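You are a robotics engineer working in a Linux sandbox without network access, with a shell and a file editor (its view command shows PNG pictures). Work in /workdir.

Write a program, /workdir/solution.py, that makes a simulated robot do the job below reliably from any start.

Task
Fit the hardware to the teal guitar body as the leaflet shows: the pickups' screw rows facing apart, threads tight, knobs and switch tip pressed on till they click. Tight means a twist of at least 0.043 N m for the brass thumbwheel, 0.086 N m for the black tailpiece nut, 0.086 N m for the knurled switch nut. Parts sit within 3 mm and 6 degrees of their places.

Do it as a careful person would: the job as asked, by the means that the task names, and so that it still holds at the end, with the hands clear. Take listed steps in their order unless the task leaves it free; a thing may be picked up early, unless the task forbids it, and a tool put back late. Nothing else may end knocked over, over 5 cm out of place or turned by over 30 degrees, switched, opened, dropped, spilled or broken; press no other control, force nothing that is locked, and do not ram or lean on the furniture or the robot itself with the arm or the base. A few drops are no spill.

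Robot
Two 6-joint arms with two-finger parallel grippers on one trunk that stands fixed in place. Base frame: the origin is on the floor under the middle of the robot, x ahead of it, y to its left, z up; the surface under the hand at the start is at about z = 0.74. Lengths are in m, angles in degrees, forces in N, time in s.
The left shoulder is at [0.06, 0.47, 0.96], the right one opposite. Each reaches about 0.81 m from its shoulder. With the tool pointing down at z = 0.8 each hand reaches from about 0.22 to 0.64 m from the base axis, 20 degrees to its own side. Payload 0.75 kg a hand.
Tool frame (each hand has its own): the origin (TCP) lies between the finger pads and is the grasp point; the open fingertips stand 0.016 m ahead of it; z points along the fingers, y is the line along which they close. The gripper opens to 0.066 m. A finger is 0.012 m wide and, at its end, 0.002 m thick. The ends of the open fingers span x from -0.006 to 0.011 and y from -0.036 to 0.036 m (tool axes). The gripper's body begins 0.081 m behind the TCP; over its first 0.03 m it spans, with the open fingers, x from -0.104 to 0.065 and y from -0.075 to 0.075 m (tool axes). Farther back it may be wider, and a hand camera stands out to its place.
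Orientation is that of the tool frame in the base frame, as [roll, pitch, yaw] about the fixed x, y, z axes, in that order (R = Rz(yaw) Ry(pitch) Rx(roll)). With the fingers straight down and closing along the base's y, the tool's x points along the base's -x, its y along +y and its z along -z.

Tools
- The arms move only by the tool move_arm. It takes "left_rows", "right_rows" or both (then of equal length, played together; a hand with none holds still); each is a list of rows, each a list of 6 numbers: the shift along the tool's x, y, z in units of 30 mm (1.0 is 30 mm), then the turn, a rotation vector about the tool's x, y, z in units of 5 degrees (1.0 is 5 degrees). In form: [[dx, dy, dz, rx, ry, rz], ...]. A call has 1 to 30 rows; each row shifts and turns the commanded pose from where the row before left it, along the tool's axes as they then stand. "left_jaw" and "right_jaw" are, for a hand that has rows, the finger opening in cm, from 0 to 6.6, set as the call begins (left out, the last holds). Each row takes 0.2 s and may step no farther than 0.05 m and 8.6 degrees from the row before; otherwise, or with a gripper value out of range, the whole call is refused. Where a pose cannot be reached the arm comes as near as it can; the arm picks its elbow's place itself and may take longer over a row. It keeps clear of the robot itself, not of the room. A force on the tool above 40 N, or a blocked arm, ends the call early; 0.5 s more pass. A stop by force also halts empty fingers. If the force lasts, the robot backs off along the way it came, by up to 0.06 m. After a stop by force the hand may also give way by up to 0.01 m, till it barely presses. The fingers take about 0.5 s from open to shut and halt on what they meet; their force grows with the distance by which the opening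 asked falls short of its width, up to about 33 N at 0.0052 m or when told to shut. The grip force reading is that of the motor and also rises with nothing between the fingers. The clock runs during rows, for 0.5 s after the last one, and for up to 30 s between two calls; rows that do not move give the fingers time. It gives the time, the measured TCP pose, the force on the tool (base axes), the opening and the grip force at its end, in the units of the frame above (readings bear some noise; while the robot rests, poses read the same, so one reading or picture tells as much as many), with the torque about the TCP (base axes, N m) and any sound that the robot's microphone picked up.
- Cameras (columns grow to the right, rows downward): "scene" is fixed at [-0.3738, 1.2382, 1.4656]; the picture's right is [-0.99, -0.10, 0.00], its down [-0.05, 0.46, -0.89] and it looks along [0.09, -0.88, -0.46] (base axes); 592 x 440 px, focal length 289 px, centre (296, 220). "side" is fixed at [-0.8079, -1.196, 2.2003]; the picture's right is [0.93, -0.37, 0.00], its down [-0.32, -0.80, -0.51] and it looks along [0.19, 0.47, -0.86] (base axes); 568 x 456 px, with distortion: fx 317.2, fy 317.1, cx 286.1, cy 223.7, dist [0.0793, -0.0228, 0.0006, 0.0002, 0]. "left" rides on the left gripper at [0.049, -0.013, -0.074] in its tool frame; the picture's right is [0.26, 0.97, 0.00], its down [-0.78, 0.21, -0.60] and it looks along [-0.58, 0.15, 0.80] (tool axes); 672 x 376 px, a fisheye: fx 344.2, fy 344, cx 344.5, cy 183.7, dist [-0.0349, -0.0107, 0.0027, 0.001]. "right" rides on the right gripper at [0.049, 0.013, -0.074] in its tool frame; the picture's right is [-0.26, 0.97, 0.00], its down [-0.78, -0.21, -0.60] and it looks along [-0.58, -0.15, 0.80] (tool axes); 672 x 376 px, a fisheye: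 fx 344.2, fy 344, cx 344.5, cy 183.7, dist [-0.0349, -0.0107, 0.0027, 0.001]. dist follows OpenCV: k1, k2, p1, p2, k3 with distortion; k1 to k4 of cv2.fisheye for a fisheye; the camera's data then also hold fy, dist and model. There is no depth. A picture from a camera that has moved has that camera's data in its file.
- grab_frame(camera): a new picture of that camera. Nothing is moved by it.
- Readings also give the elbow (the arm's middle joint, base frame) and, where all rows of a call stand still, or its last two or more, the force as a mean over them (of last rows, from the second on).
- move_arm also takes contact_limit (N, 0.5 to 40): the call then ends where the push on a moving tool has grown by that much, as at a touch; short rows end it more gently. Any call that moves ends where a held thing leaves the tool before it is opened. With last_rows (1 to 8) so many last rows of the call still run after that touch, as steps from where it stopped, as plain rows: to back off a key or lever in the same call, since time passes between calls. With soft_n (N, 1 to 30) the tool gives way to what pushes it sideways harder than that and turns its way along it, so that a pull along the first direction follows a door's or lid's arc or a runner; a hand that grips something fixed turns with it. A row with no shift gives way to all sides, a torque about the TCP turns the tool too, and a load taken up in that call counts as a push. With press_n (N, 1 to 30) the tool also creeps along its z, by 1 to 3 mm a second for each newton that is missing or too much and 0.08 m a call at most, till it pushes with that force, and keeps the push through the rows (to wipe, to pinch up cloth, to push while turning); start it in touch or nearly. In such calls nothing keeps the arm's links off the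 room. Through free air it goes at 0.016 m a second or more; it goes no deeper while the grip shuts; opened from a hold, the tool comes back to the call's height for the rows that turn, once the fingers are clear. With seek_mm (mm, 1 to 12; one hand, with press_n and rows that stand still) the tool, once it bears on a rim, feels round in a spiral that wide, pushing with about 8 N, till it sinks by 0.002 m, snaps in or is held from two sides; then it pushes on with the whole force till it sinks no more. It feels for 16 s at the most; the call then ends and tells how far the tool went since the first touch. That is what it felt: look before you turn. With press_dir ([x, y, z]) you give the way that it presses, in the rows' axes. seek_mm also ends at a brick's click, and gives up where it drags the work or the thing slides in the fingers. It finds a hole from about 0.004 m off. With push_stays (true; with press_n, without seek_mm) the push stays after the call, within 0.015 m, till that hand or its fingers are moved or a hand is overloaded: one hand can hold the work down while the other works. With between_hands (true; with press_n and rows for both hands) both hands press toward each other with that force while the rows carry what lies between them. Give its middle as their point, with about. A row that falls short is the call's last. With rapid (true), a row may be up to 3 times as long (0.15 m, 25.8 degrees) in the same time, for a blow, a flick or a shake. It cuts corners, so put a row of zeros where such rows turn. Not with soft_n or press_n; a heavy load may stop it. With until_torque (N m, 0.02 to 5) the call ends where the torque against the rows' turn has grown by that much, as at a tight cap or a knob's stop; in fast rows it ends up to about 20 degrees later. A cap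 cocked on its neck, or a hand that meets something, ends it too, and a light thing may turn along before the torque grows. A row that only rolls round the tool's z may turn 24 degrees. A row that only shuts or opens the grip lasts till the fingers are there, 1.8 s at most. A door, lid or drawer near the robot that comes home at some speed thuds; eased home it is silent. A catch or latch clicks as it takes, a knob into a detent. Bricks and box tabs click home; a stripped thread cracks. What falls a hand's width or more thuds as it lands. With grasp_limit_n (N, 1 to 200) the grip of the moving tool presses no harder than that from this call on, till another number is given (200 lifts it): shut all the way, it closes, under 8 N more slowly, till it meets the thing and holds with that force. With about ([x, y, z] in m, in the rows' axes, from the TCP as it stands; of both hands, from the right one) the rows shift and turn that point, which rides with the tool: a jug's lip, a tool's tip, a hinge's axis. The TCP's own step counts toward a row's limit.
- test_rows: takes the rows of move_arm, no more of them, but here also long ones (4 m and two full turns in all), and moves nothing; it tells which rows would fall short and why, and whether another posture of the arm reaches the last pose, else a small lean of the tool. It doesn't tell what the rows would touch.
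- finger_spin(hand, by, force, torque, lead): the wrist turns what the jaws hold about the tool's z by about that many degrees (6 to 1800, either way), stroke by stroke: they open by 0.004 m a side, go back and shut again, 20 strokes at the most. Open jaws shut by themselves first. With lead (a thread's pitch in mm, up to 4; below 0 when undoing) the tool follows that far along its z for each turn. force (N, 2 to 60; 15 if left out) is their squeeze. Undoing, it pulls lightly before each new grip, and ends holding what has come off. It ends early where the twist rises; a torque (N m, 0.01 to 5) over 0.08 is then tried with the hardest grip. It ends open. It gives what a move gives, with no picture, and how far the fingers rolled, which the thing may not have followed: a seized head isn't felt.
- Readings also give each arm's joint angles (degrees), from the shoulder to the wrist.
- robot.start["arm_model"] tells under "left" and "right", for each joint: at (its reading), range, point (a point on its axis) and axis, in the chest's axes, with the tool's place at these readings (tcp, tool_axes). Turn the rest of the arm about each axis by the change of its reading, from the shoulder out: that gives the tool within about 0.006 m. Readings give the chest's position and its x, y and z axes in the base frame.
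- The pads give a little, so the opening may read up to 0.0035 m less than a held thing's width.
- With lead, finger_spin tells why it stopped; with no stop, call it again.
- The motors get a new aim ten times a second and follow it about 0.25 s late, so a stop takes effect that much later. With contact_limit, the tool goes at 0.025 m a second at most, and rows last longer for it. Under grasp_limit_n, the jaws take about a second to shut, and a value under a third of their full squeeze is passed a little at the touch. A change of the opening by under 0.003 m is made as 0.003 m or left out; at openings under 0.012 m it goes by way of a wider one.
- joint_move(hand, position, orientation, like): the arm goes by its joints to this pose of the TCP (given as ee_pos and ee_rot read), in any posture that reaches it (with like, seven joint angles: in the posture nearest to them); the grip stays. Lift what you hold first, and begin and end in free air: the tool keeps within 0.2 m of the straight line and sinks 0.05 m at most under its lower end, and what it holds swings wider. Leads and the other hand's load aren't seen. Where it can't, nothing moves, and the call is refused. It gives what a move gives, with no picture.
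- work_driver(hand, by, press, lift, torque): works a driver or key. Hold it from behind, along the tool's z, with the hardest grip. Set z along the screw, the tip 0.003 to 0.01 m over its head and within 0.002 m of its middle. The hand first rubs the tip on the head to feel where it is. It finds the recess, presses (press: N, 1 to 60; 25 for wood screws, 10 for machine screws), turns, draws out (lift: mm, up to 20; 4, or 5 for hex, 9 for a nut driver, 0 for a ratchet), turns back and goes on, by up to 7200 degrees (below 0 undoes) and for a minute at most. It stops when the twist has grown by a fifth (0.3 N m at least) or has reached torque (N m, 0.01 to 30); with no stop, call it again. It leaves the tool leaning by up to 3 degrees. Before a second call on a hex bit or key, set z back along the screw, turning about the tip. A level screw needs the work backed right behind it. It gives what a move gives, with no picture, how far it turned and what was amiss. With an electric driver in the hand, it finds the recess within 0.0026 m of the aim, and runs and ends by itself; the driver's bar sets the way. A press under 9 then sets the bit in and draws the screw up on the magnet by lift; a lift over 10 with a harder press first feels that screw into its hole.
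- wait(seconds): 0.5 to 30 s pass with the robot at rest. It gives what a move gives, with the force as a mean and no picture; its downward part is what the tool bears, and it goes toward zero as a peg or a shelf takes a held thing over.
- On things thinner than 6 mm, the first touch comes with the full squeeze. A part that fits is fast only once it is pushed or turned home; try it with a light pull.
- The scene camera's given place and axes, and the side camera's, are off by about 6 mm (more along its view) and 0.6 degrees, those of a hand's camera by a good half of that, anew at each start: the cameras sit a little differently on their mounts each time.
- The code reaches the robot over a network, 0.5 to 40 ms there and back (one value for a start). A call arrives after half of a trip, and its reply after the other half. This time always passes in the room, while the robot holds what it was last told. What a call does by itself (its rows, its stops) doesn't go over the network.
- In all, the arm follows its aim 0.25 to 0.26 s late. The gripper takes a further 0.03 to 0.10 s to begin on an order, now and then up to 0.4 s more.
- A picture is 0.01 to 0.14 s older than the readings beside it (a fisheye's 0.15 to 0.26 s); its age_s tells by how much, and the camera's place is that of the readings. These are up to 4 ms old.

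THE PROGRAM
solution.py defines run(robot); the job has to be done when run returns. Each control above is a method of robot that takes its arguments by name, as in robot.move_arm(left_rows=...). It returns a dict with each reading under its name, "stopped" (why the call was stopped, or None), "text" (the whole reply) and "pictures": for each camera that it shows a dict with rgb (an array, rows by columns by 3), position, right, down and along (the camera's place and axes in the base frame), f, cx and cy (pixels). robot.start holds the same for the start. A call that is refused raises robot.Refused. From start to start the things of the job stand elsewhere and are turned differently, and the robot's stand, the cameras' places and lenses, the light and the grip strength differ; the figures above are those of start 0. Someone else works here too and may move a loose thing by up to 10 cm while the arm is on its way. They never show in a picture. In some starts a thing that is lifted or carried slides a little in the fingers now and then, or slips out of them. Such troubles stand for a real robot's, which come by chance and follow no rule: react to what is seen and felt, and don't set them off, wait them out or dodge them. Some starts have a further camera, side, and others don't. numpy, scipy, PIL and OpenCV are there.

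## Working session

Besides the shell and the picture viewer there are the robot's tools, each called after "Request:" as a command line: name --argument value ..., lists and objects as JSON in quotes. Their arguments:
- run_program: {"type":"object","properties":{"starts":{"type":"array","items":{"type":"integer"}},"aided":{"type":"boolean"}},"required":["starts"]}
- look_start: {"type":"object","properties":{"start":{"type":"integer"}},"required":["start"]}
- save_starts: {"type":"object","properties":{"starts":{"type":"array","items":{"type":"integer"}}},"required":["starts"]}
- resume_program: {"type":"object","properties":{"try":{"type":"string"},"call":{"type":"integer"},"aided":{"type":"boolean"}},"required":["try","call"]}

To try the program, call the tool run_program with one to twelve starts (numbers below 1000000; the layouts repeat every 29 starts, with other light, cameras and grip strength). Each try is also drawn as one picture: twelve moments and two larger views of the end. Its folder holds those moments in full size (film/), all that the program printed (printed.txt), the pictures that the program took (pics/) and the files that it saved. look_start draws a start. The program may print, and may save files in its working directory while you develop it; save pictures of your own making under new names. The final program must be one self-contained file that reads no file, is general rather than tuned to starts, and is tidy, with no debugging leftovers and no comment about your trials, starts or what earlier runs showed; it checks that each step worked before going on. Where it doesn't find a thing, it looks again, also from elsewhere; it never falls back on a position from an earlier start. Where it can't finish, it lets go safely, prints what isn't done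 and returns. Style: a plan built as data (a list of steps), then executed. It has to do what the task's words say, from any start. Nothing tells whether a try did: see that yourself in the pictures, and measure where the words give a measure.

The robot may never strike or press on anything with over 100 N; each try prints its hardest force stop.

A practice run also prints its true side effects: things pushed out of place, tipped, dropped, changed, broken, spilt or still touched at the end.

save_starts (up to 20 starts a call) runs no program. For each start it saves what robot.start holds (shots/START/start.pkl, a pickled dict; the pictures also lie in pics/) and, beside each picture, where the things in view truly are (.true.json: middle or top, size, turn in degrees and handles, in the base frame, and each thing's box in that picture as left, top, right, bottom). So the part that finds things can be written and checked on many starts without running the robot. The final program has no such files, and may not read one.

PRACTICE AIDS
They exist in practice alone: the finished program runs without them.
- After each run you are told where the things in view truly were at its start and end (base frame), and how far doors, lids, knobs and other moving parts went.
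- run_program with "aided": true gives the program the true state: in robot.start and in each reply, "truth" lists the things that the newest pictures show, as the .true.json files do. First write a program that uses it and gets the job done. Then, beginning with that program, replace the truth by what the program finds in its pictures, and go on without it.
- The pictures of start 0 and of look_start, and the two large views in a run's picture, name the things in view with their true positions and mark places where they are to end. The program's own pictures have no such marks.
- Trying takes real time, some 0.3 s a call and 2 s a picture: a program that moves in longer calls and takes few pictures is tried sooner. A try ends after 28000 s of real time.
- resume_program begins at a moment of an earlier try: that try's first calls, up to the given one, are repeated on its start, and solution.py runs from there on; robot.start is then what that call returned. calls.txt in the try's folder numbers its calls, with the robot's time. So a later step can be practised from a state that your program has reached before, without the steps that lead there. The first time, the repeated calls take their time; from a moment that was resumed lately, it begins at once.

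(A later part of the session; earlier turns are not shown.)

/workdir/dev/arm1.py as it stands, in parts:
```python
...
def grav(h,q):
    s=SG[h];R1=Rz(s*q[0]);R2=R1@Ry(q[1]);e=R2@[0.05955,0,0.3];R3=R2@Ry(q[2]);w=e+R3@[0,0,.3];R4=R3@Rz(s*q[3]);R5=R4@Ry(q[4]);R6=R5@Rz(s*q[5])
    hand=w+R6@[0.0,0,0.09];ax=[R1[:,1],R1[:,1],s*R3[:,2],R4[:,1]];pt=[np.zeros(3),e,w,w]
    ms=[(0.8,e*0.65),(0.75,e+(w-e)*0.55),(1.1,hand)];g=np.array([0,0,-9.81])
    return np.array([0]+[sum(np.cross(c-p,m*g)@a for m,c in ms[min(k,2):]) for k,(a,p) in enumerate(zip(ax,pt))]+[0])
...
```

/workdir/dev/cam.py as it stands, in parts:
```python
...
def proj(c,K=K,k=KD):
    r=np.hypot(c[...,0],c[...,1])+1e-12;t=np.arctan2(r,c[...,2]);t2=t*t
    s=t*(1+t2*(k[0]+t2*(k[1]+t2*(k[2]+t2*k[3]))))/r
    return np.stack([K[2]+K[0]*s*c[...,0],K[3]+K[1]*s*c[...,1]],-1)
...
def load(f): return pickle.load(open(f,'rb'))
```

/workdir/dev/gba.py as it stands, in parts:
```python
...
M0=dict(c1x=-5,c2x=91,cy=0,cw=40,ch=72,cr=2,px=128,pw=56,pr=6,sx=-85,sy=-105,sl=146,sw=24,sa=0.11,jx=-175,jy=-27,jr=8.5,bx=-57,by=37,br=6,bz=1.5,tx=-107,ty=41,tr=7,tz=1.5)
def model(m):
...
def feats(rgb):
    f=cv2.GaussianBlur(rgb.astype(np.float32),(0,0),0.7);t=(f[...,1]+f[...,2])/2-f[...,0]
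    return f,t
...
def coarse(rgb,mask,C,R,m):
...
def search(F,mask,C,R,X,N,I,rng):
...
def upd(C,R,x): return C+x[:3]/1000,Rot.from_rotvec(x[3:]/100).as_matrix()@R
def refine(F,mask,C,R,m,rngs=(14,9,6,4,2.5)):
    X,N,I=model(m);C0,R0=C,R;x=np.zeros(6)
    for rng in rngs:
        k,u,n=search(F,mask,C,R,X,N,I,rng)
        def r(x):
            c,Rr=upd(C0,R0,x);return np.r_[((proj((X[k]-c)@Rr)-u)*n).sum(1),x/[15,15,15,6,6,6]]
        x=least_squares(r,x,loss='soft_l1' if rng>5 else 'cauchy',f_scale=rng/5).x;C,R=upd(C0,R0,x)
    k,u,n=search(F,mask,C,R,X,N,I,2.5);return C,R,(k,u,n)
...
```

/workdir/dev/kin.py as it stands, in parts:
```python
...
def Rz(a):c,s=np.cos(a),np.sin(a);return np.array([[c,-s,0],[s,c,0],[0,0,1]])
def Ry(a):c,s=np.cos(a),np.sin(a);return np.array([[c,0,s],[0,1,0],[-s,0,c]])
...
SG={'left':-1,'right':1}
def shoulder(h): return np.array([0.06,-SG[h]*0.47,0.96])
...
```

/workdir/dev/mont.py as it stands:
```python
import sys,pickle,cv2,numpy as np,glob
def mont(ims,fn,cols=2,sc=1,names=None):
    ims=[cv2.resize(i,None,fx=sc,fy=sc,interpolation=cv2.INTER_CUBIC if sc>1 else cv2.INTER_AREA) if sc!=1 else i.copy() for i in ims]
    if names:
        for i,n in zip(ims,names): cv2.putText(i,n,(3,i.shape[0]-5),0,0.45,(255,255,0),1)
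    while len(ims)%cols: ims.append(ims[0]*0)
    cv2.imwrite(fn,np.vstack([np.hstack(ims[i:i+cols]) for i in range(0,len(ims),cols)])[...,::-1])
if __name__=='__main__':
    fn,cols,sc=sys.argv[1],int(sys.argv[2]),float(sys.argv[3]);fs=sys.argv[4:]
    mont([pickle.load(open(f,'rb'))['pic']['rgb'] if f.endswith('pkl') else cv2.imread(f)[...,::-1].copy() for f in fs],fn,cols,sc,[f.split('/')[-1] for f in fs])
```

View /workdir/pics/a.png

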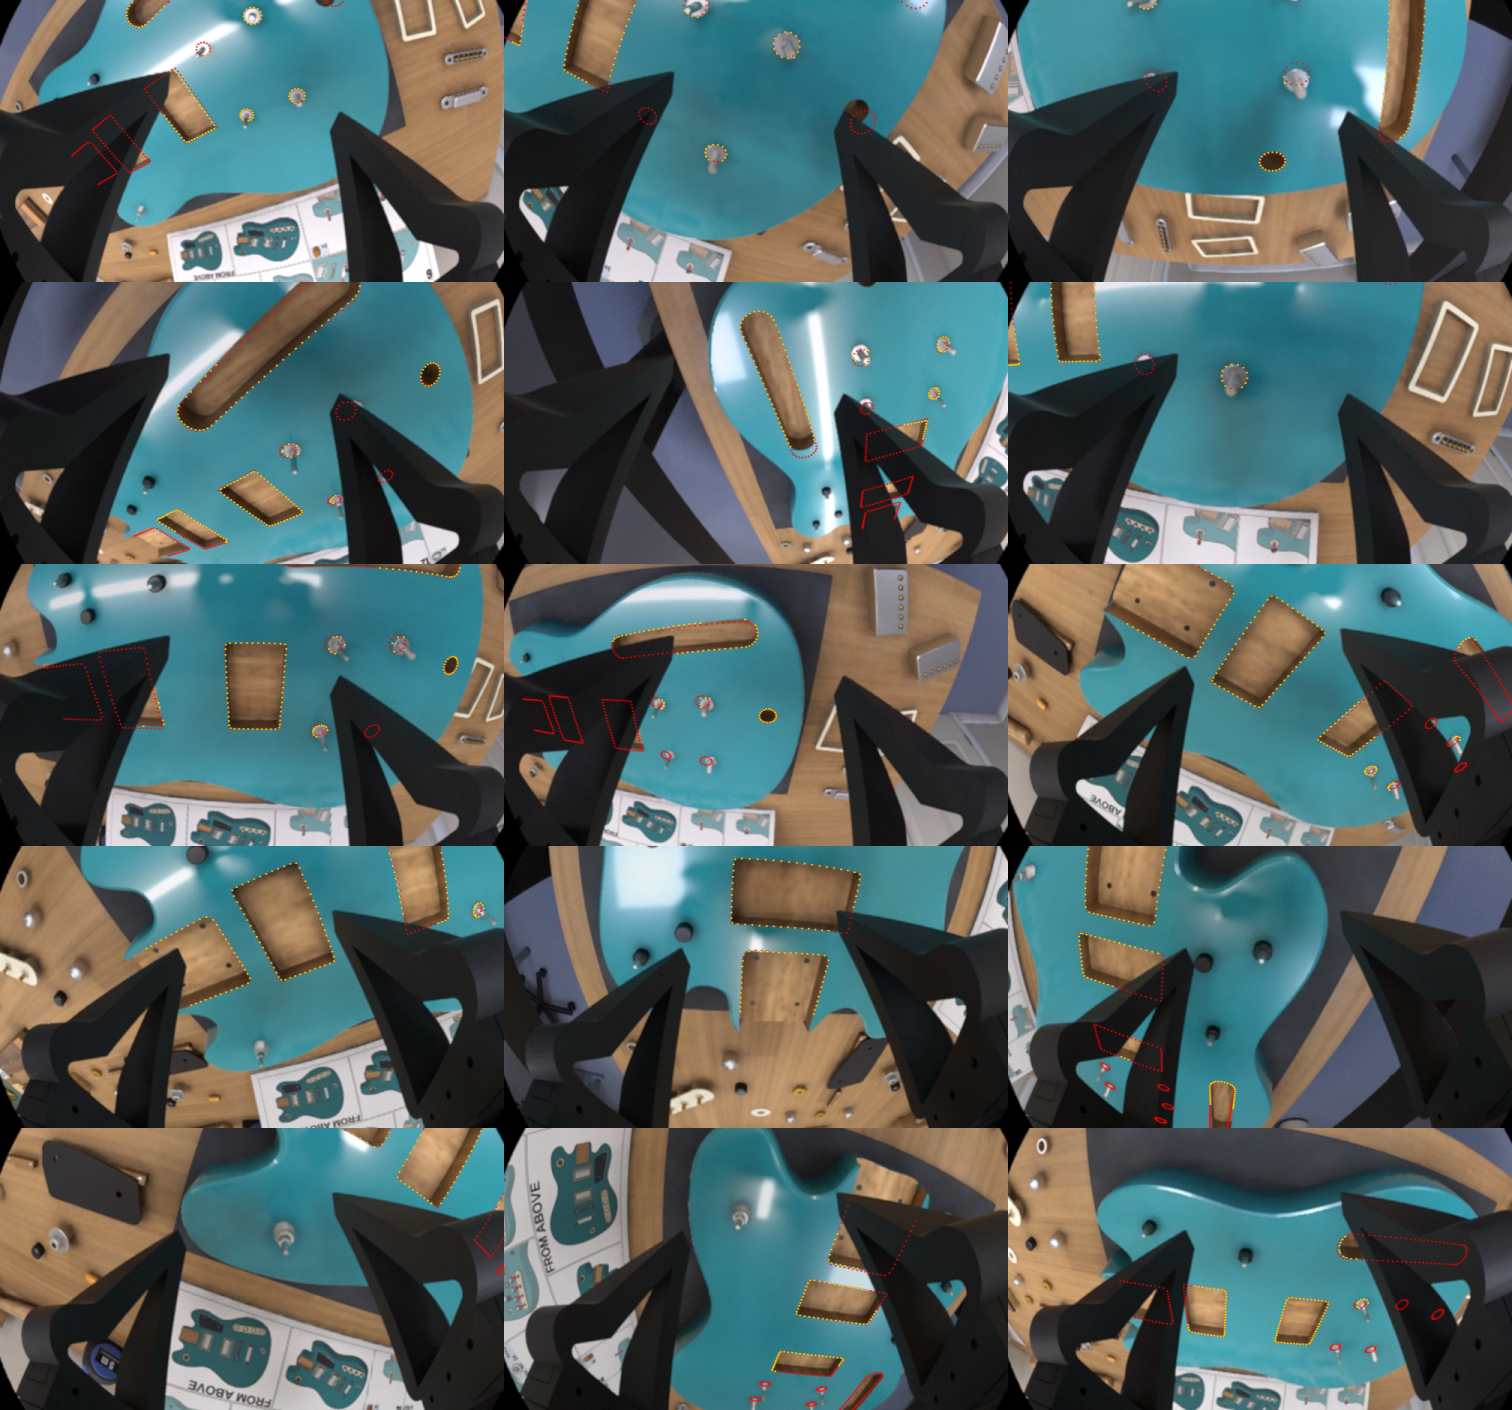

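```bash
cd /workdir; cat > dev/gba2.py <<'EOF'
from gba import *
import json
V=pickle.load(open('dev/V.pkl','rb'))
m=dict(M0);free=[k for k in m if k not in('c1x','cy','ty')]
Fs=[feats(v['d']['pic']['rgb']) for v in V]
for it in range(14):
    X,N,I=model(m);dX=[]
    for k in free:
        e=0.01 if k!='sa' else 1e-4;dX.append((model({**m,k:m[k]+e})[0]-X)/e)
    H=np.zeros((len(free),)*2);g=np.zeros(len(free));allr=[];loc=[]
    for v,F in zip(V,Fs):
        rng=8 if it<5 else 4 if it<9 else 2.5
        k,u,n=search(F,v['mask'],v['C'],v['R'],X,N,I,rng);v['o']=(k,u,n)
        def r(x,X=X):
            c,R=upd(v['C'],v['R'],x);return ((proj((X[k]-c)@R)-u)*n).sum(1)
        r0=r(np.zeros(6));Jp=np.array([(r(np.eye(6)[j]*1e-3)-r0)/1e-3 for j in range(6)]).T
        Jm=np.array([(r(np.zeros(6),X+d*1e-3)-r0)/1e-3 for d in dX]).T
        w=1/(1+(r0/(rng/6))**2)*np.where(I[k]>4,0.5,1)
        A=Jp.T@(Jp*w[:,None])+np.eye(6)*0.003;B=Jp.T@(Jm*w[:,None]);b=Jp.T@(w*r0);Ai=np.linalg.inv(A)
        H+=Jm.T@(Jm*w[:,None])-B.T@Ai@B;g+=Jm.T@(w*r0)-B.T@Ai@b;loc.append((Ai,B,b));allr.append(r0);v['cov']=Ai*0.3**2;v['rms']=np.median(abs(r0)) if len(k) else 9;v['n']=len(k)
    d=-np.linalg.solve(H+np.eye(len(free))*1,g)
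    for k,x in zip(free,d):m[k]+=x
    for v,(Ai,B,b) in zip(V,loc):v['C'],v['R']=upd(v['C'],v['R'],-Ai@(b+B@d))
    if it in(4,7):
        for v,F in zip(V,Fs):
            C1,R1=coarse(v['d']['pic']['rgb'],v['mask'],v['C0'],v['R0'],m);C,R,o=refine(F,v['mask'],C1,R1,m)
            if len(o[0])>len(search(F,v['mask'],v['C'],v['R'],*model(m),2.5)[0]):v['C'],v['R']=C,R
print(np.median(abs(np.concatenate(allr))),{k:round(float(x),2 if k!='sa' else 4) for k,x in m.items()})
json.dump(m,open('dev/m.json','w'));pickle.dump(V,open('dev/V2.pkl','wb'))
np.set_printoptions(precision=1,suppress=True,linewidth=200)
for v in V[:45]:
    Ct=v['BR']@v['C']+v['Bp'];Rt=v['BR']@v['R'];C0=v['BR']@v['C0']+v['Bp'];R0=v['BR']@v['R0']
    dR=Rt@R0.T;tcp=Ct+dR@(v['d']['p']-C0)
    print(v['s'],v['h'][0],v['i'],v['n'],f"{v['rms']:.2f}",f"{np.sqrt(np.diag(v['cov']))[3:].max()*.573:.2f}",np.degrees(v['d']['q']).round(),'dtcp',(tcp-v['d']['p'])*1000,'drot',np.degrees(Rot.from_matrix(dR).as_rotvec()),'tool',np.degrees(v['d']['R'].T@Rot.from_matrix(dR).as_rotvec()))
EOF
time python3 dev/gba2.py
```

```text
0.10129794478419922 {'c1x': -5.0, 'c2x': 88.01, 'cy': 0.0, 'cw': 39.3, 'ch': 71.29, 'cr': 2.84, 'px': 125.05, 'pw': 55.92, 'pr': 5.57, 'sx': -83.12, 'sy': -106.06, 'sl': 139.75, 'sw': 25.46, 'sa': 0.1396, 'jx': -168.13, 'jy': -30.0, 'jr': 8.73, 'bx': -57.97, 'by': 37.01, 'br': 6.1, 'bz': 0.93, 'tx': -108.03, 'ty': 41.0, 'tr': 7.05, 'tz': 1.11}
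0 l 0 102 0.11 0.14 [43. 32. 69. -0. 80.  0.] dtcp [ 2.4  3.5 -8.4] drot [-0.4  2.2 -0.5] tool [1.8 1.3 0.6]
0 l 1 115 0.10 0.06 [43. 36. 76. -0. 67. -0.] dtcp [ 2.1  2.9 -8.2] drot [-0.2  1.9 -0.1] tool [1.4 1.3 0.1]
0 l 2 84 0.11 0.14 [43. 36. 77. -0. 67. 60.] dtcp [ 0.1  3.3 -8.1] drot [ 0.1  2.5 -0.2] tool [-0.8  2.4  0.2]
0 l 3 178 0.15 0.05 [ 43.  37.  77.  -0.  67. -60.] dtcp [ 2.8  0.3 -8.4] drot [-0.7  1.9 -0.1] tool [ 1.7 -1.1  0.1]
0 l 4 76 0.14 0.08 [ 43.  37.  76.  -0.  67. 120.] dtcp [-1.8  1.7 -8.3] drot [-0.1  2.7 -0.2] tool [-2.6  0.7  0.2]
0 l 5 185 0.14 0.03 [  43.   37.   77.   -0.   67. -120.] dtcp [ 1.3 -1.1 -8.4] drot [-0.8  2.4 -0.1] tool [-0.1 -2.5  0.1]
0 l 6 202 0.13 0.04 [53. 28. 91. -0. 61. -0.] dtcp [ 3.8  2.2 -8.2] drot [ 0.3  1.9 -0.2] tool [1.3 1.4 0.2]
0 l 7 101 0.13 0.12 [ 48.  21. 103.  -0.  56.  70.] dtcp [-0.2  3.4 -8.6] drot [0.3 2.2 0.1] tool [-1.1  1.9 -0. ]
0 l 8 131 0.12 0.09 [ 47.  16. 100.  -0.  64. -70.] dtcp [ 2.5 -0.1 -8.3] drot [-0.6  2.2  0.1] tool [ 1.7 -1.5 -0.1]
0 l 9 72 0.14 0.13 [36. 33. 84. -0. 63.  0.] dtcp [ 1.6  2.1 -8.3] drot [-0.4  1.8 -0.1] tool [1.4 1.2 0.1]
0 l 10 62 0.07 0.18 [38. 42. 67. -0. 71. 30.] dtcp [ 0.6  2.9 -8.4] drot [-0.2  2.1 -0.3] tool [0.5 2.1 0.3]
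0 l 11 187 0.10 0.05 [51. 43. 65. -0. 73. -0.] dtcp [ 2.5  2.9 -8.7] drot [0.1 1.9 0.1] tool [ 1.4  1.3 -0.1]
0 l 12 145 0.13 0.08 [53. 47. 53. -0. 80. 40.] dtcp [ 1.4  4.8 -8.4] drot [ 0.4  2.2 -0.7] tool [0.1 2.2 0.7]
0 l 13 231 0.14 0.04 [61. 36. 74. -0. 71. 40.] dtcp [ 3.   4.1 -7.5] drot [ 0.6  2.  -0.2] tool [0.1 2.1 0.2]
0 l 14 96 0.15 0.21 [ 50.  10. 105.  -0.  65.  39.] dtcp [ 1.6  1.9 -6.9] drot [ 0.6  2.5 -0.1] tool [-0.2  2.6  0.1]
0 r 0 139 0.07 0.09 [47. 41. 53.  0. 87. -0.] dtcp [-3.8  1.6  0.8] drot [-1.4 -3.   1.1] tool [ 3.1 -1.  -1.1]
0 r 1 154 0.11 0.05 [47. 45. 61.  0. 74. -0.] dtcp [-2.5  2.2  0.9] drot [-1.2 -2.6  1.8] tool [ 2.8 -0.9 -1.8]
0 r 2 214 0.11 0.05 [ 47.  45.  62.   0.  74. -60.] dtcp [-2.7  1.2  0.3] drot [-1.1 -2.8  1.8] tool [ 2.3  1.9 -1.8]
0 r 3 135 0.08 0.09 [47. 45. 62.  0. 74. 60.] dtcp [-1.9  2.8  0.2] drot [-1.3 -2.5  2. ] tool [ 0.7 -2.7 -2. ]
0 r 4 135 0.13 0.08 [  47.   45.   61.    0.   74. -120.] dtcp [-1.6  0.8  0.7] drot [-1.1 -2.6  1.7] tool [-0.5  2.8 -1.8]
0 r 5 87 0.08 0.20 [ 47.  45.  61.   0.  74. 120.] dtcp [-1.4  2.3  0.2] drot [-1.2 -2.8  2. ] tool [-2.3 -2.  -2. ]
0 r 6 144 0.12 0.07 [53. 35. 79. -0. 66.  0.] dtcp [-2.3  2.3  0.1] drot [-0.9 -2.5  2. ] tool [ 2.6 -0.7 -2. ]
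0 r 7 105 0.07 0.07 [ 50.  29.  92.  -0.  59. -69.] dtcp [-2.2  1.1  0.7] drot [-0.8 -2.5  2.5] tool [ 1.8  1.9 -2.5]
0 r 8 128 0.09 0.11 [52. 28. 80. -0. 72. 70.] dtcp [-1.1  2.6  0.1] drot [-1.  -2.5  2.1] tool [ 0.1 -2.7 -2.1]
0 r 9 42 0.10 0.31 [35. 53. 48. -0. 79. -0.] dtcp [-1.9  1.9 -0.1] drot [-1.8 -2.1  1.8] tool [ 2.7 -0.7 -1.8]
0 r 10 13 0.09 1.79 [35. 53. 47. -0. 80. 80.] dtcp [ 0.1 30.2 -3.1] drot [-2.2 -0.7  2.1] tool [ 1.1 -2.  -2.1]
0 r 11 101 0.13 0.12 [ 35.  52.  45.  -0.  83. -80.] dtcp [-1.7  0.5  0.8] drot [-1.7 -2.4  1.3] tool [ 1.5  2.6 -1.4]
0 r 12 193 0.10 0.05 [54. 55. 41.  0. 85.  0.] dtcp [-3.4  1.7  0.4] drot [-1.  -2.6  1.4] tool [ 2.8 -0.7 -1.4]
0 r 13 125 0.13 0.07 [61. 37. 72. -0. 71. 40.] dtcp [-2.6  3.2  0.2] drot [-0.5 -2.7  2.1] tool [ 1.5 -2.3 -2.1]
0 r 14 113 0.08 0.15 [50. 22. 87.  0. 71. 40.] dtcp [-1.9  3.5  0.6] drot [-1.  -2.8  2. ] tool [ 1.5 -2.6 -2. ]
19 l 0 102 0.10 0.14 [43. 47. 42. -0. 87. -0.] dtcp [-3.8  2.  -3.5] drot [ 1.4  1.2 -4.5] tool [0.1 1.8 4.5]
19 l 1 124 0.13 0.06 [43. 53. 45. -0. 82. -0.] dtcp [-3.8  1.5 -3.1] drot [ 1.2  1.5 -4.6] tool [0.1 1.9 4.6]
19 l 2 114 0.09 0.12 [43. 54. 43. -0. 83. 60.] dtcp [-1.4 -3.2 -3.5] drot [ 1.   1.8 -4.6] tool [-1.5  1.4  4.6]
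19 l 3 184 0.11 0.05 [ 43.  53.  45.  -0.  82. -60.] dtcp [-0.7  5.3 -3.3] drot [ 1.2  1.2 -4.6] tool [1.5 0.9 4.6]
19 l 4 89 0.08 0.07 [ 43.  54.  44.  -0.  83. 120.] dtcp [ 2.9 -3.8 -3.7] drot [ 0.9  1.4 -4.6] tool [-1.6 -0.6  4.6]
19 l 5 193 0.09 0.03 [  43.   54.   44.   -0.   82. -120.] dtcp [ 4.2  4.5 -3.2] drot [ 1.1  1.2 -4.6] tool [ 1.4 -0.9  4.6]
19 l 6 196 0.11 0.05 [52. 41. 67. -0. 72. -0.] dtcp [-2.7  2.4 -3.2] drot [ 1.4  1.3 -4.6] tool [0.1 1.9 4.6]
19 l 7 100 0.11 0.09 [47. 32. 83. -0. 64. 70.] dtcp [-0.6 -3.5 -4.2] drot [ 1.2  1.3 -4.9] tool [-1.6  0.7  4.9]
19 l 8 142 0.12 0.08 [ 47.  29.  79.  -0.  72. -70.] dtcp [ 1.1  5.7 -3.4] drot [ 1.2  1.2 -4.5] tool [1.6 0.5 4.5]
19 l 9 87 0.13 0.07 [37. 47. 59. -0. 74. -0.] dtcp [-4.   0.4 -3.3] drot [ 1.   1.6 -4.7] tool [0.2 1.9 4.7]
19 l 10 83 0.07 0.13 [39. 55. 44. -0. 75. 30.] dtcp [-3.7 -1.3 -4.6] drot [ 1.4  1.5 -4.6] tool [-0.8  1.9  4.6]
19 l 11 169 0.09 0.05 [50. 54. 44.  0. 74.  0.] dtcp [-2.8  2.5 -4.8] drot [ 1.8  0.7 -4.5] tool [0.  1.9 4.5]
19 l 12 159 0.10 0.06 [52. 53. 42. -0. 69. 40.] dtcp [-2.4 -0.9 -5.5] drot [ 2.1  0.3 -4.5] tool [-1.   1.5  4.6]
19 l 13 227 0.10 0.04 [59. 53. 42.  0. 85. 40.] dtcp [-1.9  0.2 -3.1] drot [ 1.4  1.  -4.6] tool [-1.   1.5  4.6]
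19 l 14 91 0.12 0.20 [49. 23. 86. -0. 71. 40.] dtcp [-1.9 -1.9 -2.5] drot [ 1.4  1.5 -4.6] tool [-1.1  1.8  4.6]
real	1m4.067s
user	1m2.102s
sys	0m2.025s
```

```bash
cd /workdir; cat > dev/cal1.py <<'EOF'
from cam import *
from scipy.optimize import least_squares
exec(open('dev/arm1.py').read())
V=pickle.load(open('dev/V2.pkl','rb'))
np.set_printoptions(precision=2,suppress=True,linewidth=200)
def axes(h,q):
    s=SG[h];R1=Rz(s*q[0]);R2=R1@Ry(q[1]);e=shoulder(h)+R2@[0.05955,0,0.3];R3=R2@Ry(q[2]);w=e+R3@[0,0,.3];R4=R3@Rz(s*q[3]);R5=R4@Ry(q[4])
    return np.array([s*R1[:,2],R1[:,1],R1[:,1],s*R3[:,2],R4[:,1],s*R5[:,2]]),np.array([shoulder(h),shoulder(h),e,w,w,w])
def blocks(v):
    d=v['d'];h=v['h'];C=v['BR']@v['C0']+v['Bp'];R=d['R'];p=d['p'];A,P=axes(h,d['q']);G=grav(h,d['q'])
    rot=lambda a,o:np.r_[np.cross(a,C-o)*1000,a*100]*np.pi/180
    tr=lambda a:np.r_[a,0,0,0]
    J=np.array([rot(a,o) for a,o in zip(A,P)]);Jr=np.array([rot(a,p) for a in A]);I=np.eye(3);Z=Rz(SG[h]*d['q'][0])
    return dict(wt=[tr(a) for a in I],wr=[rot(a,p) for a in I],zr=[rot(a,p) for a in Z.T[:2]],zt=[tr(a) for a in Z.T[:2]],ct=[tr(a) for a in R.T],cr=[rot(a,C) for a in R.T],j=J,jr=Jr,g=(J*G[:,None])[1:5],gr=(Jr*G[:,None])[1:5],bl=J*d['dir'][:,None],baser=[rot(a,shoulder(h)) for a in I],sc=[np.r_[(C-v['Bp']-[0,0,.783])*10,0,0,0]])
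for names in (['wt','wr','ct','cr'],['wt','wr','ct','cr','sc'],['wt','zr','wr','ct','cr','sc'],['j','ct','cr','sc','wt'],['jr','ct','cr','sc','wt'],['jr','j','ct','cr','sc','wt'],['j','g','ct','cr','sc','wt'],['j','ct','cr','sc','wt','baser'],['jr','ct','cr','sc','wt','wr'],['jr','j','ct','cr','sc','wt','wr','g'],['jr','ct','cr','sc','wt','bl']):
    out=[];xs=[]
    for s in (0,19,26,14):
        for h in SG:
            W=[v for v in V if v['s']==s and v['h']==h and v['n']>60];As=[];bs=[];Ls=[]
            for v in W:
                T=np.kron(np.eye(2),v['BR']);y=T@np.r_[(v['C']-v['C0'])*1000,Rot.from_matrix(v['R']@v['R0'].T).as_rotvec()*100]
                b=blocks(v);As.append(np.vstack([b[k] for k in names]).T);bs.append(y);Ls.append(np.linalg.inv(np.linalg.cholesky(T@v['cov']@T.T+np.diag([.15]*3+[.1]*3)**2)))
            A=np.vstack([L@a for L,a in zip(Ls,As)]);b=np.concatenate([L@y for L,y in zip(Ls,bs)]);w=np.ones(len(b))
            for _ in range(5):
                x=np.linalg.solve(A.T@(A*w[:,None])+np.eye(A.shape[1])*.02,A.T@(w*b));r=(A@x-b);w=np.repeat(1/(1+(r.reshape(-1,6)**2).mean(1)/4),6)
            out.append(np.sqrt(np.median((r.reshape(-1,6)**2).mean(1))));xs.append(x)
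    print(names,len(x),np.array(out))
    if names in (['jr','ct','cr','sc','wt'],['j','ct','cr','sc','wt','baser'],['j','ct','cr','sc','wt']):print(np.array(xs))
EOF
python3 dev/cal1.py
```

```text
['wt', 'wr', 'ct', 'cr'] 12 [1.74 1.46 1.63 2.47 4.07 3.34 3.03 1.41]
['wt', 'wr', 'ct', 'cr', 'sc'] 13 [1.82 1.49 1.7  2.31 4.01 2.78 2.85 1.41]
['wt', 'zr', 'wr', 'ct', 'cr', 'sc'] 15 [1.83 1.55 1.29 1.93 3.11 2.29 2.08 1.39]
['j', 'ct', 'cr', 'sc', 'wt'] 16 [0.92 1.15 0.74 0.99 1.26 1.25 0.99 1.07]
[[ -0.67   0.16  -0.34   2.02   1.67  -0.79   0.44   2.44   4.11  -0.45  -0.18   0.83  -0.23   4.05  -1.15  -4.34]
 [  0.92   0.06  -0.36  -2.73  -0.6    0.06   0.31   0.99   4.11   0.14   0.04  -0.23  -0.04  -4.66  -0.81   3.33]
 [ -0.15   0.12  -0.43   0.12   2.05  -2.15   4.31  -0.54  -0.13  -0.01   0.13   2.63  -0.01   4.48  -3.83  -4.45]
 [ -1.12  -0.02  -0.35   3.58   1.4   -2.75  -1.33   0.06  -0.15   0.23  -0.33  -0.14  -0.08   2.74  -5.54  -2.02]
 [  0.38  -0.01  -0.03  -1.6   -3.7    1.45   1.76   1.1   -1.97   0.15  -0.26   2.45  -0.1  -14.19  -4.38  -2.64]
 [  1.11   0.08  -0.21  -3.77  -1.54   0.54  -2.72   1.81   2.21  -0.2   -0.32  -0.47  -0.05  -7.15   0.23  -6.43]
 [  0.83  -0.23   0.35  -1.84   1.43  -0.62  -1.4    2.66   3.98  -0.08   0.09   0.15  -0.08   7.51  -0.98  -5.07]
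 [ -0.08  -0.03   0.09  -1.35  -0.86  -1.81   0.37  -0.79  -1.81  -0.06  -0.05  -0.1   -0.09  -7.76   1.69  -0.92]]
['jr', 'ct', 'cr', 'sc', 'wt'] 16 [1.39 1.37 1.24 0.74 2.71 2.4  1.84 1.3 ]
[[ -1.84   1.76   1.76   2.03  -2.03  -1.4    0.73   2.89   3.73  -0.45  -0.18   1.39  -0.61   0.34   1.7   -3.95]
 [ -0.55  -0.04  -0.04  -2.74  -0.8   -1.58   0.29   1.17   4.97   0.14   0.02  -0.05   0.02  -1.65   1.73   5.34]
 [ -0.18   0.15   0.15   0.13   1.44  -2.68   4.53  -1.06   0.68  -0.02   0.14   2.14  -0.74   1.04   1.49  -1.59]
 [ -3.96  -1.91  -1.91   3.61   4.86  -3.17  -0.63  -2.04  -1.43   0.23  -0.32  -2.57  -0.21  -0.66  -6.45  -1.15]
 [  6.67  -0.44  -0.44  -1.62  -2.82   3.61   0.09  -2.4   -0.74   0.13  -0.22  -1.69   1.27  -1.89 -11.64  -3.11]
 [  1.48   0.15   0.15  -3.82  -1.92   0.59  -2.8    2.08   0.18  -0.18  -0.34  -0.12  -0.01  -2.82   5.04  -7.14]
 [ -1.13   0.3    0.3   -1.86   0.95  -2.5   -1.1    2.62   3.98  -0.1    0.1    0.2   -0.84   1.86   3.62  -3.65]
 [  2.5   -0.89  -0.89  -1.33   0.98   0.39   0.11  -0.34   1.91  -0.04  -0.04   0.28   0.07  -1.9    0.65   2.33]]
['jr', 'j', 'ct', 'cr', 'sc', 'wt'] 22 [1.01 1.11 0.77 0.94 1.08 0.99 0.95 0.96]
['j', 'g', 'ct', 'cr', 'sc', 'wt'] 20 [0.87 1.13 0.76 1.   1.11 1.06 1.04 1.05]
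['j', 'ct', 'cr', 'sc', 'wt', 'baser'] 19 [0.91 1.13 0.67 0.99 1.04 0.98 0.98 0.95]
[[ -0.34   0.21  -0.33   1.83   1.69  -1.26   0.26   1.99   3.89  -0.45  -0.17   0.29  -0.18   3.89  -1.45  -4.85  -0.2    0.09   0.34]
 [  0.44  -0.36  -0.37  -2.54  -0.63  -0.03   0.35   0.95   4.12   0.13   0.02  -0.24  -0.11  -4.86  -0.79   3.84  -0.49   0.15   0.44]
 [ -0.07   0.41  -0.47  -0.     2.11  -2.34   4.21  -0.7   -0.39  -0.01   0.14   2.42   0.07   4.42  -3.99  -5.25  -0.32  -0.12   0.07]
 [ -0.55  -0.32  -0.3    3.45   1.41  -2.54  -1.26  -0.04  -0.04   0.25  -0.33  -0.29  -0.13   2.93  -5.51  -2.15  -0.05   0.27  -0.55]
 [  0.2    0.16  -0.08  -1.85  -3.66   1.61   1.72   1.13  -1.78   0.15  -0.25   2.48  -0.06 -14.35  -4.42  -2.67  -0.29   0.02  -0.2 ]
 [  0.54  -0.05  -0.18  -3.54  -1.57  -0.46  -2.98   2.59   2.04  -0.21  -0.34   0.49  -0.04  -7.07   0.23  -6.33  -0.26  -0.12   0.54]
 [  0.41  -0.43   0.38  -1.79   1.41  -0.77  -1.4    2.55   4.02  -0.09   0.08   0.03  -0.11   7.57  -1.06  -4.95   0.17   0.09  -0.41]
 [ -0.03  -0.4    0.15  -1.52  -0.85  -1.81   0.42  -0.7   -1.55  -0.04  -0.05  -0.03  -0.14  -7.6    1.82  -0.94  -0.12   0.33  -0.03]]
['jr', 'ct', 'cr', 'sc', 'wt', 'wr'] 19 [1.33 1.37 1.41 0.74 2.64 2.41 1.88 1.34]
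['jr', 'j', 'ct', 'cr', 'sc', 'wt', 'wr', 'g'] 29 [0.98 1.17 0.57 0.92 1.13 1.04 0.96 0.94]
['jr', 'ct', 'cr', 'sc', 'wt', 'bl'] 22 [1.52 1.31 1.41 0.84 2.12 1.8  1.76 1.27]
```

```bash
cd /workdir; ls; ls dev runs pics; cat dev/kin.py; cat dev/arm1.py
```

```text
dev
pics
runs
shots
solution.py
start0
dev:
V.pkl
V2.pkl
arm1.py
cal1.py
cam.py
explore_base.py
gba.py
gba2.py
geo.py
idj.py
idj2.py
idj3.py
kin.py
kin0.py
leafposes.txt
leafrect.py
m.json
mont.py
plan_leaf.py

pics:
a.png
b.png
leaf0.png
leaf1.png
leaf2.png
leaf3.png

runs:
002_start1
004_start0
005_start0
006_start0
006_start1
006_start2
006_start3
007_start0
007_start14
007_start19
007_start26
import numpy as np
from scipy.spatial.transform import Rotation as Rot
np.set_printoptions(precision=4,suppress=True,linewidth=200)
def Rz(a):c,s=np.cos(a),np.sin(a);return np.array([[c,-s,0],[s,c,0],[0,0,1]])
def Ry(a):c,s=np.cos(a),np.sin(a);return np.array([[c,0,s],[0,1,0],[-s,0,c]])
def Rx(a):c,s=np.cos(a),np.sin(a);return np.array([[1,0,0],[0,c,-s],[0,s,c]])
def Rm(e): return Rot.from_euler('xyz',e,degrees=True).as_matrix()
SG={'left':-1,'right':1}
def shoulder(h): return np.array([0.06,-SG[h]*0.47,0.96])
LIM=np.radians([[-175,175],[-104,70],[2,178],[-175,175],[-105,126],[-175,175]])
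def fk(h,q):
    s=SG[h];R=Rz(s*q[0])@Ry(q[1]);p=shoulder(h)+R@[0.05955,0,0.3]
    R=R@Ry(q[2]);p=p+R@[0,0,0.3];R=R@Rz(s*q[3])@Ry(q[4])@Rz(s*q[5])
    return p+R@[0,0,0.1998],R
def ik(h,p,R,flip=False):
    s=SG[h];w=p-R[:,2]*0.1998-shoulder(h);a1=np.arctan2(w[1],w[0]);r=np.hypot(w[0],w[1]);d=np.hypot(r,w[2])
    l1=np.hypot(0.05955,0.3);l2=0.3;b=np.arctan2(0.05955,0.3)
    c=(d*d-l1*l1-l2*l2)/(2*l1*l2)
    if abs(c)>1:return None
    e=np.arccos(c);q2=np.arctan2(r,w[2])-np.arctan2(l2*np.sin(e),l1+l2*np.cos(e))-b;q4=e+b
    M=(Rz(a1)@Ry(q2+q4)).T@R
    q6=np.arccos(np.clip(M[2,2],-1,1));q5=np.arctan2(M[1,2],M[0,2]);q7=np.arctan2(M[2,1],-M[2,0])
    if flip:q6=-q6;q5=(q5+2*np.pi)%(2*np.pi)-np.pi;q7=(q7+2*np.pi)%(2*np.pi)-np.pi
    return np.array([s*a1,q2,q4,s*q5,q6,s*q7])
def ok(q,m=np.radians(2)): return q is not None and np.all(q>LIM[:,0]+m) and np.all(q<LIM[:,1]-m)
def camtool(h):
    s=SG[h]
    al=np.array([-0.578,-s*0.154,0.801]);ri=np.array([-s*0.2588,0.9659,0]);al/=np.linalg.norm(al);dn=np.cross(al,ri)
    return np.array([0.049,s*0.013,-0.074]),np.array([ri,dn,al]).T
import cv2,pickle,time
def grav(h,q):
    s=SG[h];R1=Rz(s*q[0]);R2=R1@Ry(q[1]);e=R2@[0.05955,0,0.3];R3=R2@Ry(q[2]);w=e+R3@[0,0,.3];R4=R3@Rz(s*q[3]);R5=R4@Ry(q[4]);R6=R5@Rz(s*q[5])
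    hand=w+R6@[0.0,0,0.09];ax=[R1[:,1],R1[:,1],s*R3[:,2],R4[:,1]];pt=[np.zeros(3),e,w,w]
    ms=[(0.8,e*0.65),(0.75,e+(w-e)*0.55),(1.1,hand)];g=np.array([0,0,-9.81])
    return np.array([0]+[sum(np.cross(c-p,m*g)@a for m,c in ms[min(k,2):]) for k,(a,p) in enumerate(zip(ax,pt))]+[0])
def band(h,q):
    G=grav(h,q)
    return np.radians(G*[0,.16,.085,.4,.2,0]),np.radians([.15,.48,.43,.12,.19,.16]+abs(G)*[0,.072,0,0,0,0])
def down(yaw=0,lean=0,laz=0):
    return Rz(np.radians(laz))@Ry(-np.radians(lean))@Rz(np.radians(yaw-laz))@Rm([180,0,180])
def ikc(h,p,R):
    w=p-R[:,2]*0.1998-shoulder(h);d=np.linalg.norm(w)
    return ik(h,p-w*max(0,1-0.6055/d),R)
class Arm:
    def __init__(s,robot,h):
        s.r=robot;s.h=h;s.upd(robot.start);s.qc=s.q-band(h,s.q)[0];s.n=0;s.dir=np.zeros(6)
    def upd(s,r):
        s.last=r;s.p=np.array(r[s.h+'_ee_pos']);s.R=Rm(r[s.h+'_ee_rot'])
        qj=np.radians(np.delete(r[s.h+'_joint angles'],2));q=ik(s.h,s.p,s.R)
        s.q=qj if q is None or abs(q-qj).max()>0.004 else (q+qj)/2
        return r
    def rep(s,tag,p,R):
        r=s.last;h=s.h
        print(tag,h,'t',r['t'],np.round(p,4),'err',((s.p-p)*1000).round(1),np.degrees(Rot.from_matrix(s.R@R.T).as_rotvec()).round(1),r['stopped'],np.degrees(s.q).round(0),r[h+'_contact_force'],r[h+'_finger_gap'],r[h+'_finger_force'])
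    def send(s,qs,jaw=None,**kw):
        rows=[];cp,cR=fk(s.h,s.qc)
        for q in qs:
            p,R=fk(s.h,q);rows.append([float(x) for x in np.r_[cR.T@(p-cp)/0.03,np.degrees(Rot.from_matrix(cR.T@R).as_rotvec())/5]]);cp,cR=p,R
        for i in range(0,len(rows),30):
            a={s.h+'_rows':rows[i:i+30]}
            if jaw is not None:a[s.h+'_jaw']=jaw
            s.upd(s.r.move_arm(**a,**kw))
        s.qc=qs[-1].copy()
    def go(s,p,R,jaw=None,step=0.03,free=True,extra=0,**kw):
        p=np.array(p,float);q0=s.q.copy();qg=ik(s.h,p,R)
        if not ok(qg): print('unreachable',p);return False
        n=int(max(1,np.ceil(np.linalg.norm(p-s.p)/step),np.ceil(abs(qg-q0)[3:].sum()/0.12)))
        rv=Rot.from_matrix(s.R.T@R).as_rotvec();qs=[];prev=q0;last=s.qc
        for i in range(1,n+1):
            qj=q0+(qg-q0)*i/n
            q=ikc(s.h,s.p+(p-s.p)*i/n,fk(s.h,qj)[1]);sag,f=band(s.h,q);d=q-prev
            mv=abs(d)>np.radians(0.03)
            qc=np.where(mv,q-sag+np.sign(d)*f,np.clip(last,q-sag-f,q-sag+f));qc[2]=max(qc[2],np.radians(13))
            a,b=fk(s.h,last),fk(s.h,qc);m=int(max(np.linalg.norm(a[0]-b[0])/0.048,np.linalg.norm(Rot.from_matrix(a[1].T@b[1]).as_rotvec())/0.145))+1
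            qs+=[last+(qc-last)*(k+1)/m for k in range(m)];last=qc;prev=q;s.dir=np.where(mv,np.sign(d),s.dir)
        s.send(qs+[qs[-1]]*extra,jaw,**kw)
        if free:
            sag,f=band(s.h,s.q);est=s.q-sag+s.dir*f
            slid=((s.q-q0)*s.dir>np.radians(0.3))
            s.qc=np.where(slid,s.qc+0.5*(est-s.qc),s.qc)
            s.qc=np.clip(s.qc,s.q-sag-1.3*f-0.004,s.q-sag+1.3*f+0.004)
        s.rep('go',p,R)
        return True
    def pic(s,name=None):
        g=s.r.grab_frame(camera=s.h);s.n+=1
        pickle.dump(dict(pic=g['pictures'][s.h],truth=g.get('truth'),dir=s.dir,q=s.q,p=s.p,R=s.R,read={k:v for k,v in s.last.items() if k not in('pictures','truth')},hand=s.h),open(f'{s.h}{s.n:03d}{name or ""}.pkl','wb'))
        return g['pictures'][s.h]
def leaned(h,p,yaw,reach=0.585):
    v=np.array(p)-shoulder(h);az=np.degrees(np.arctan2(v[1],v[0]))
    for lean in range(0,70):
        R=down(az+yaw,lean,az)
        if np.linalg.norm(v-R[:,2]*0.1998)<reach:return R
```

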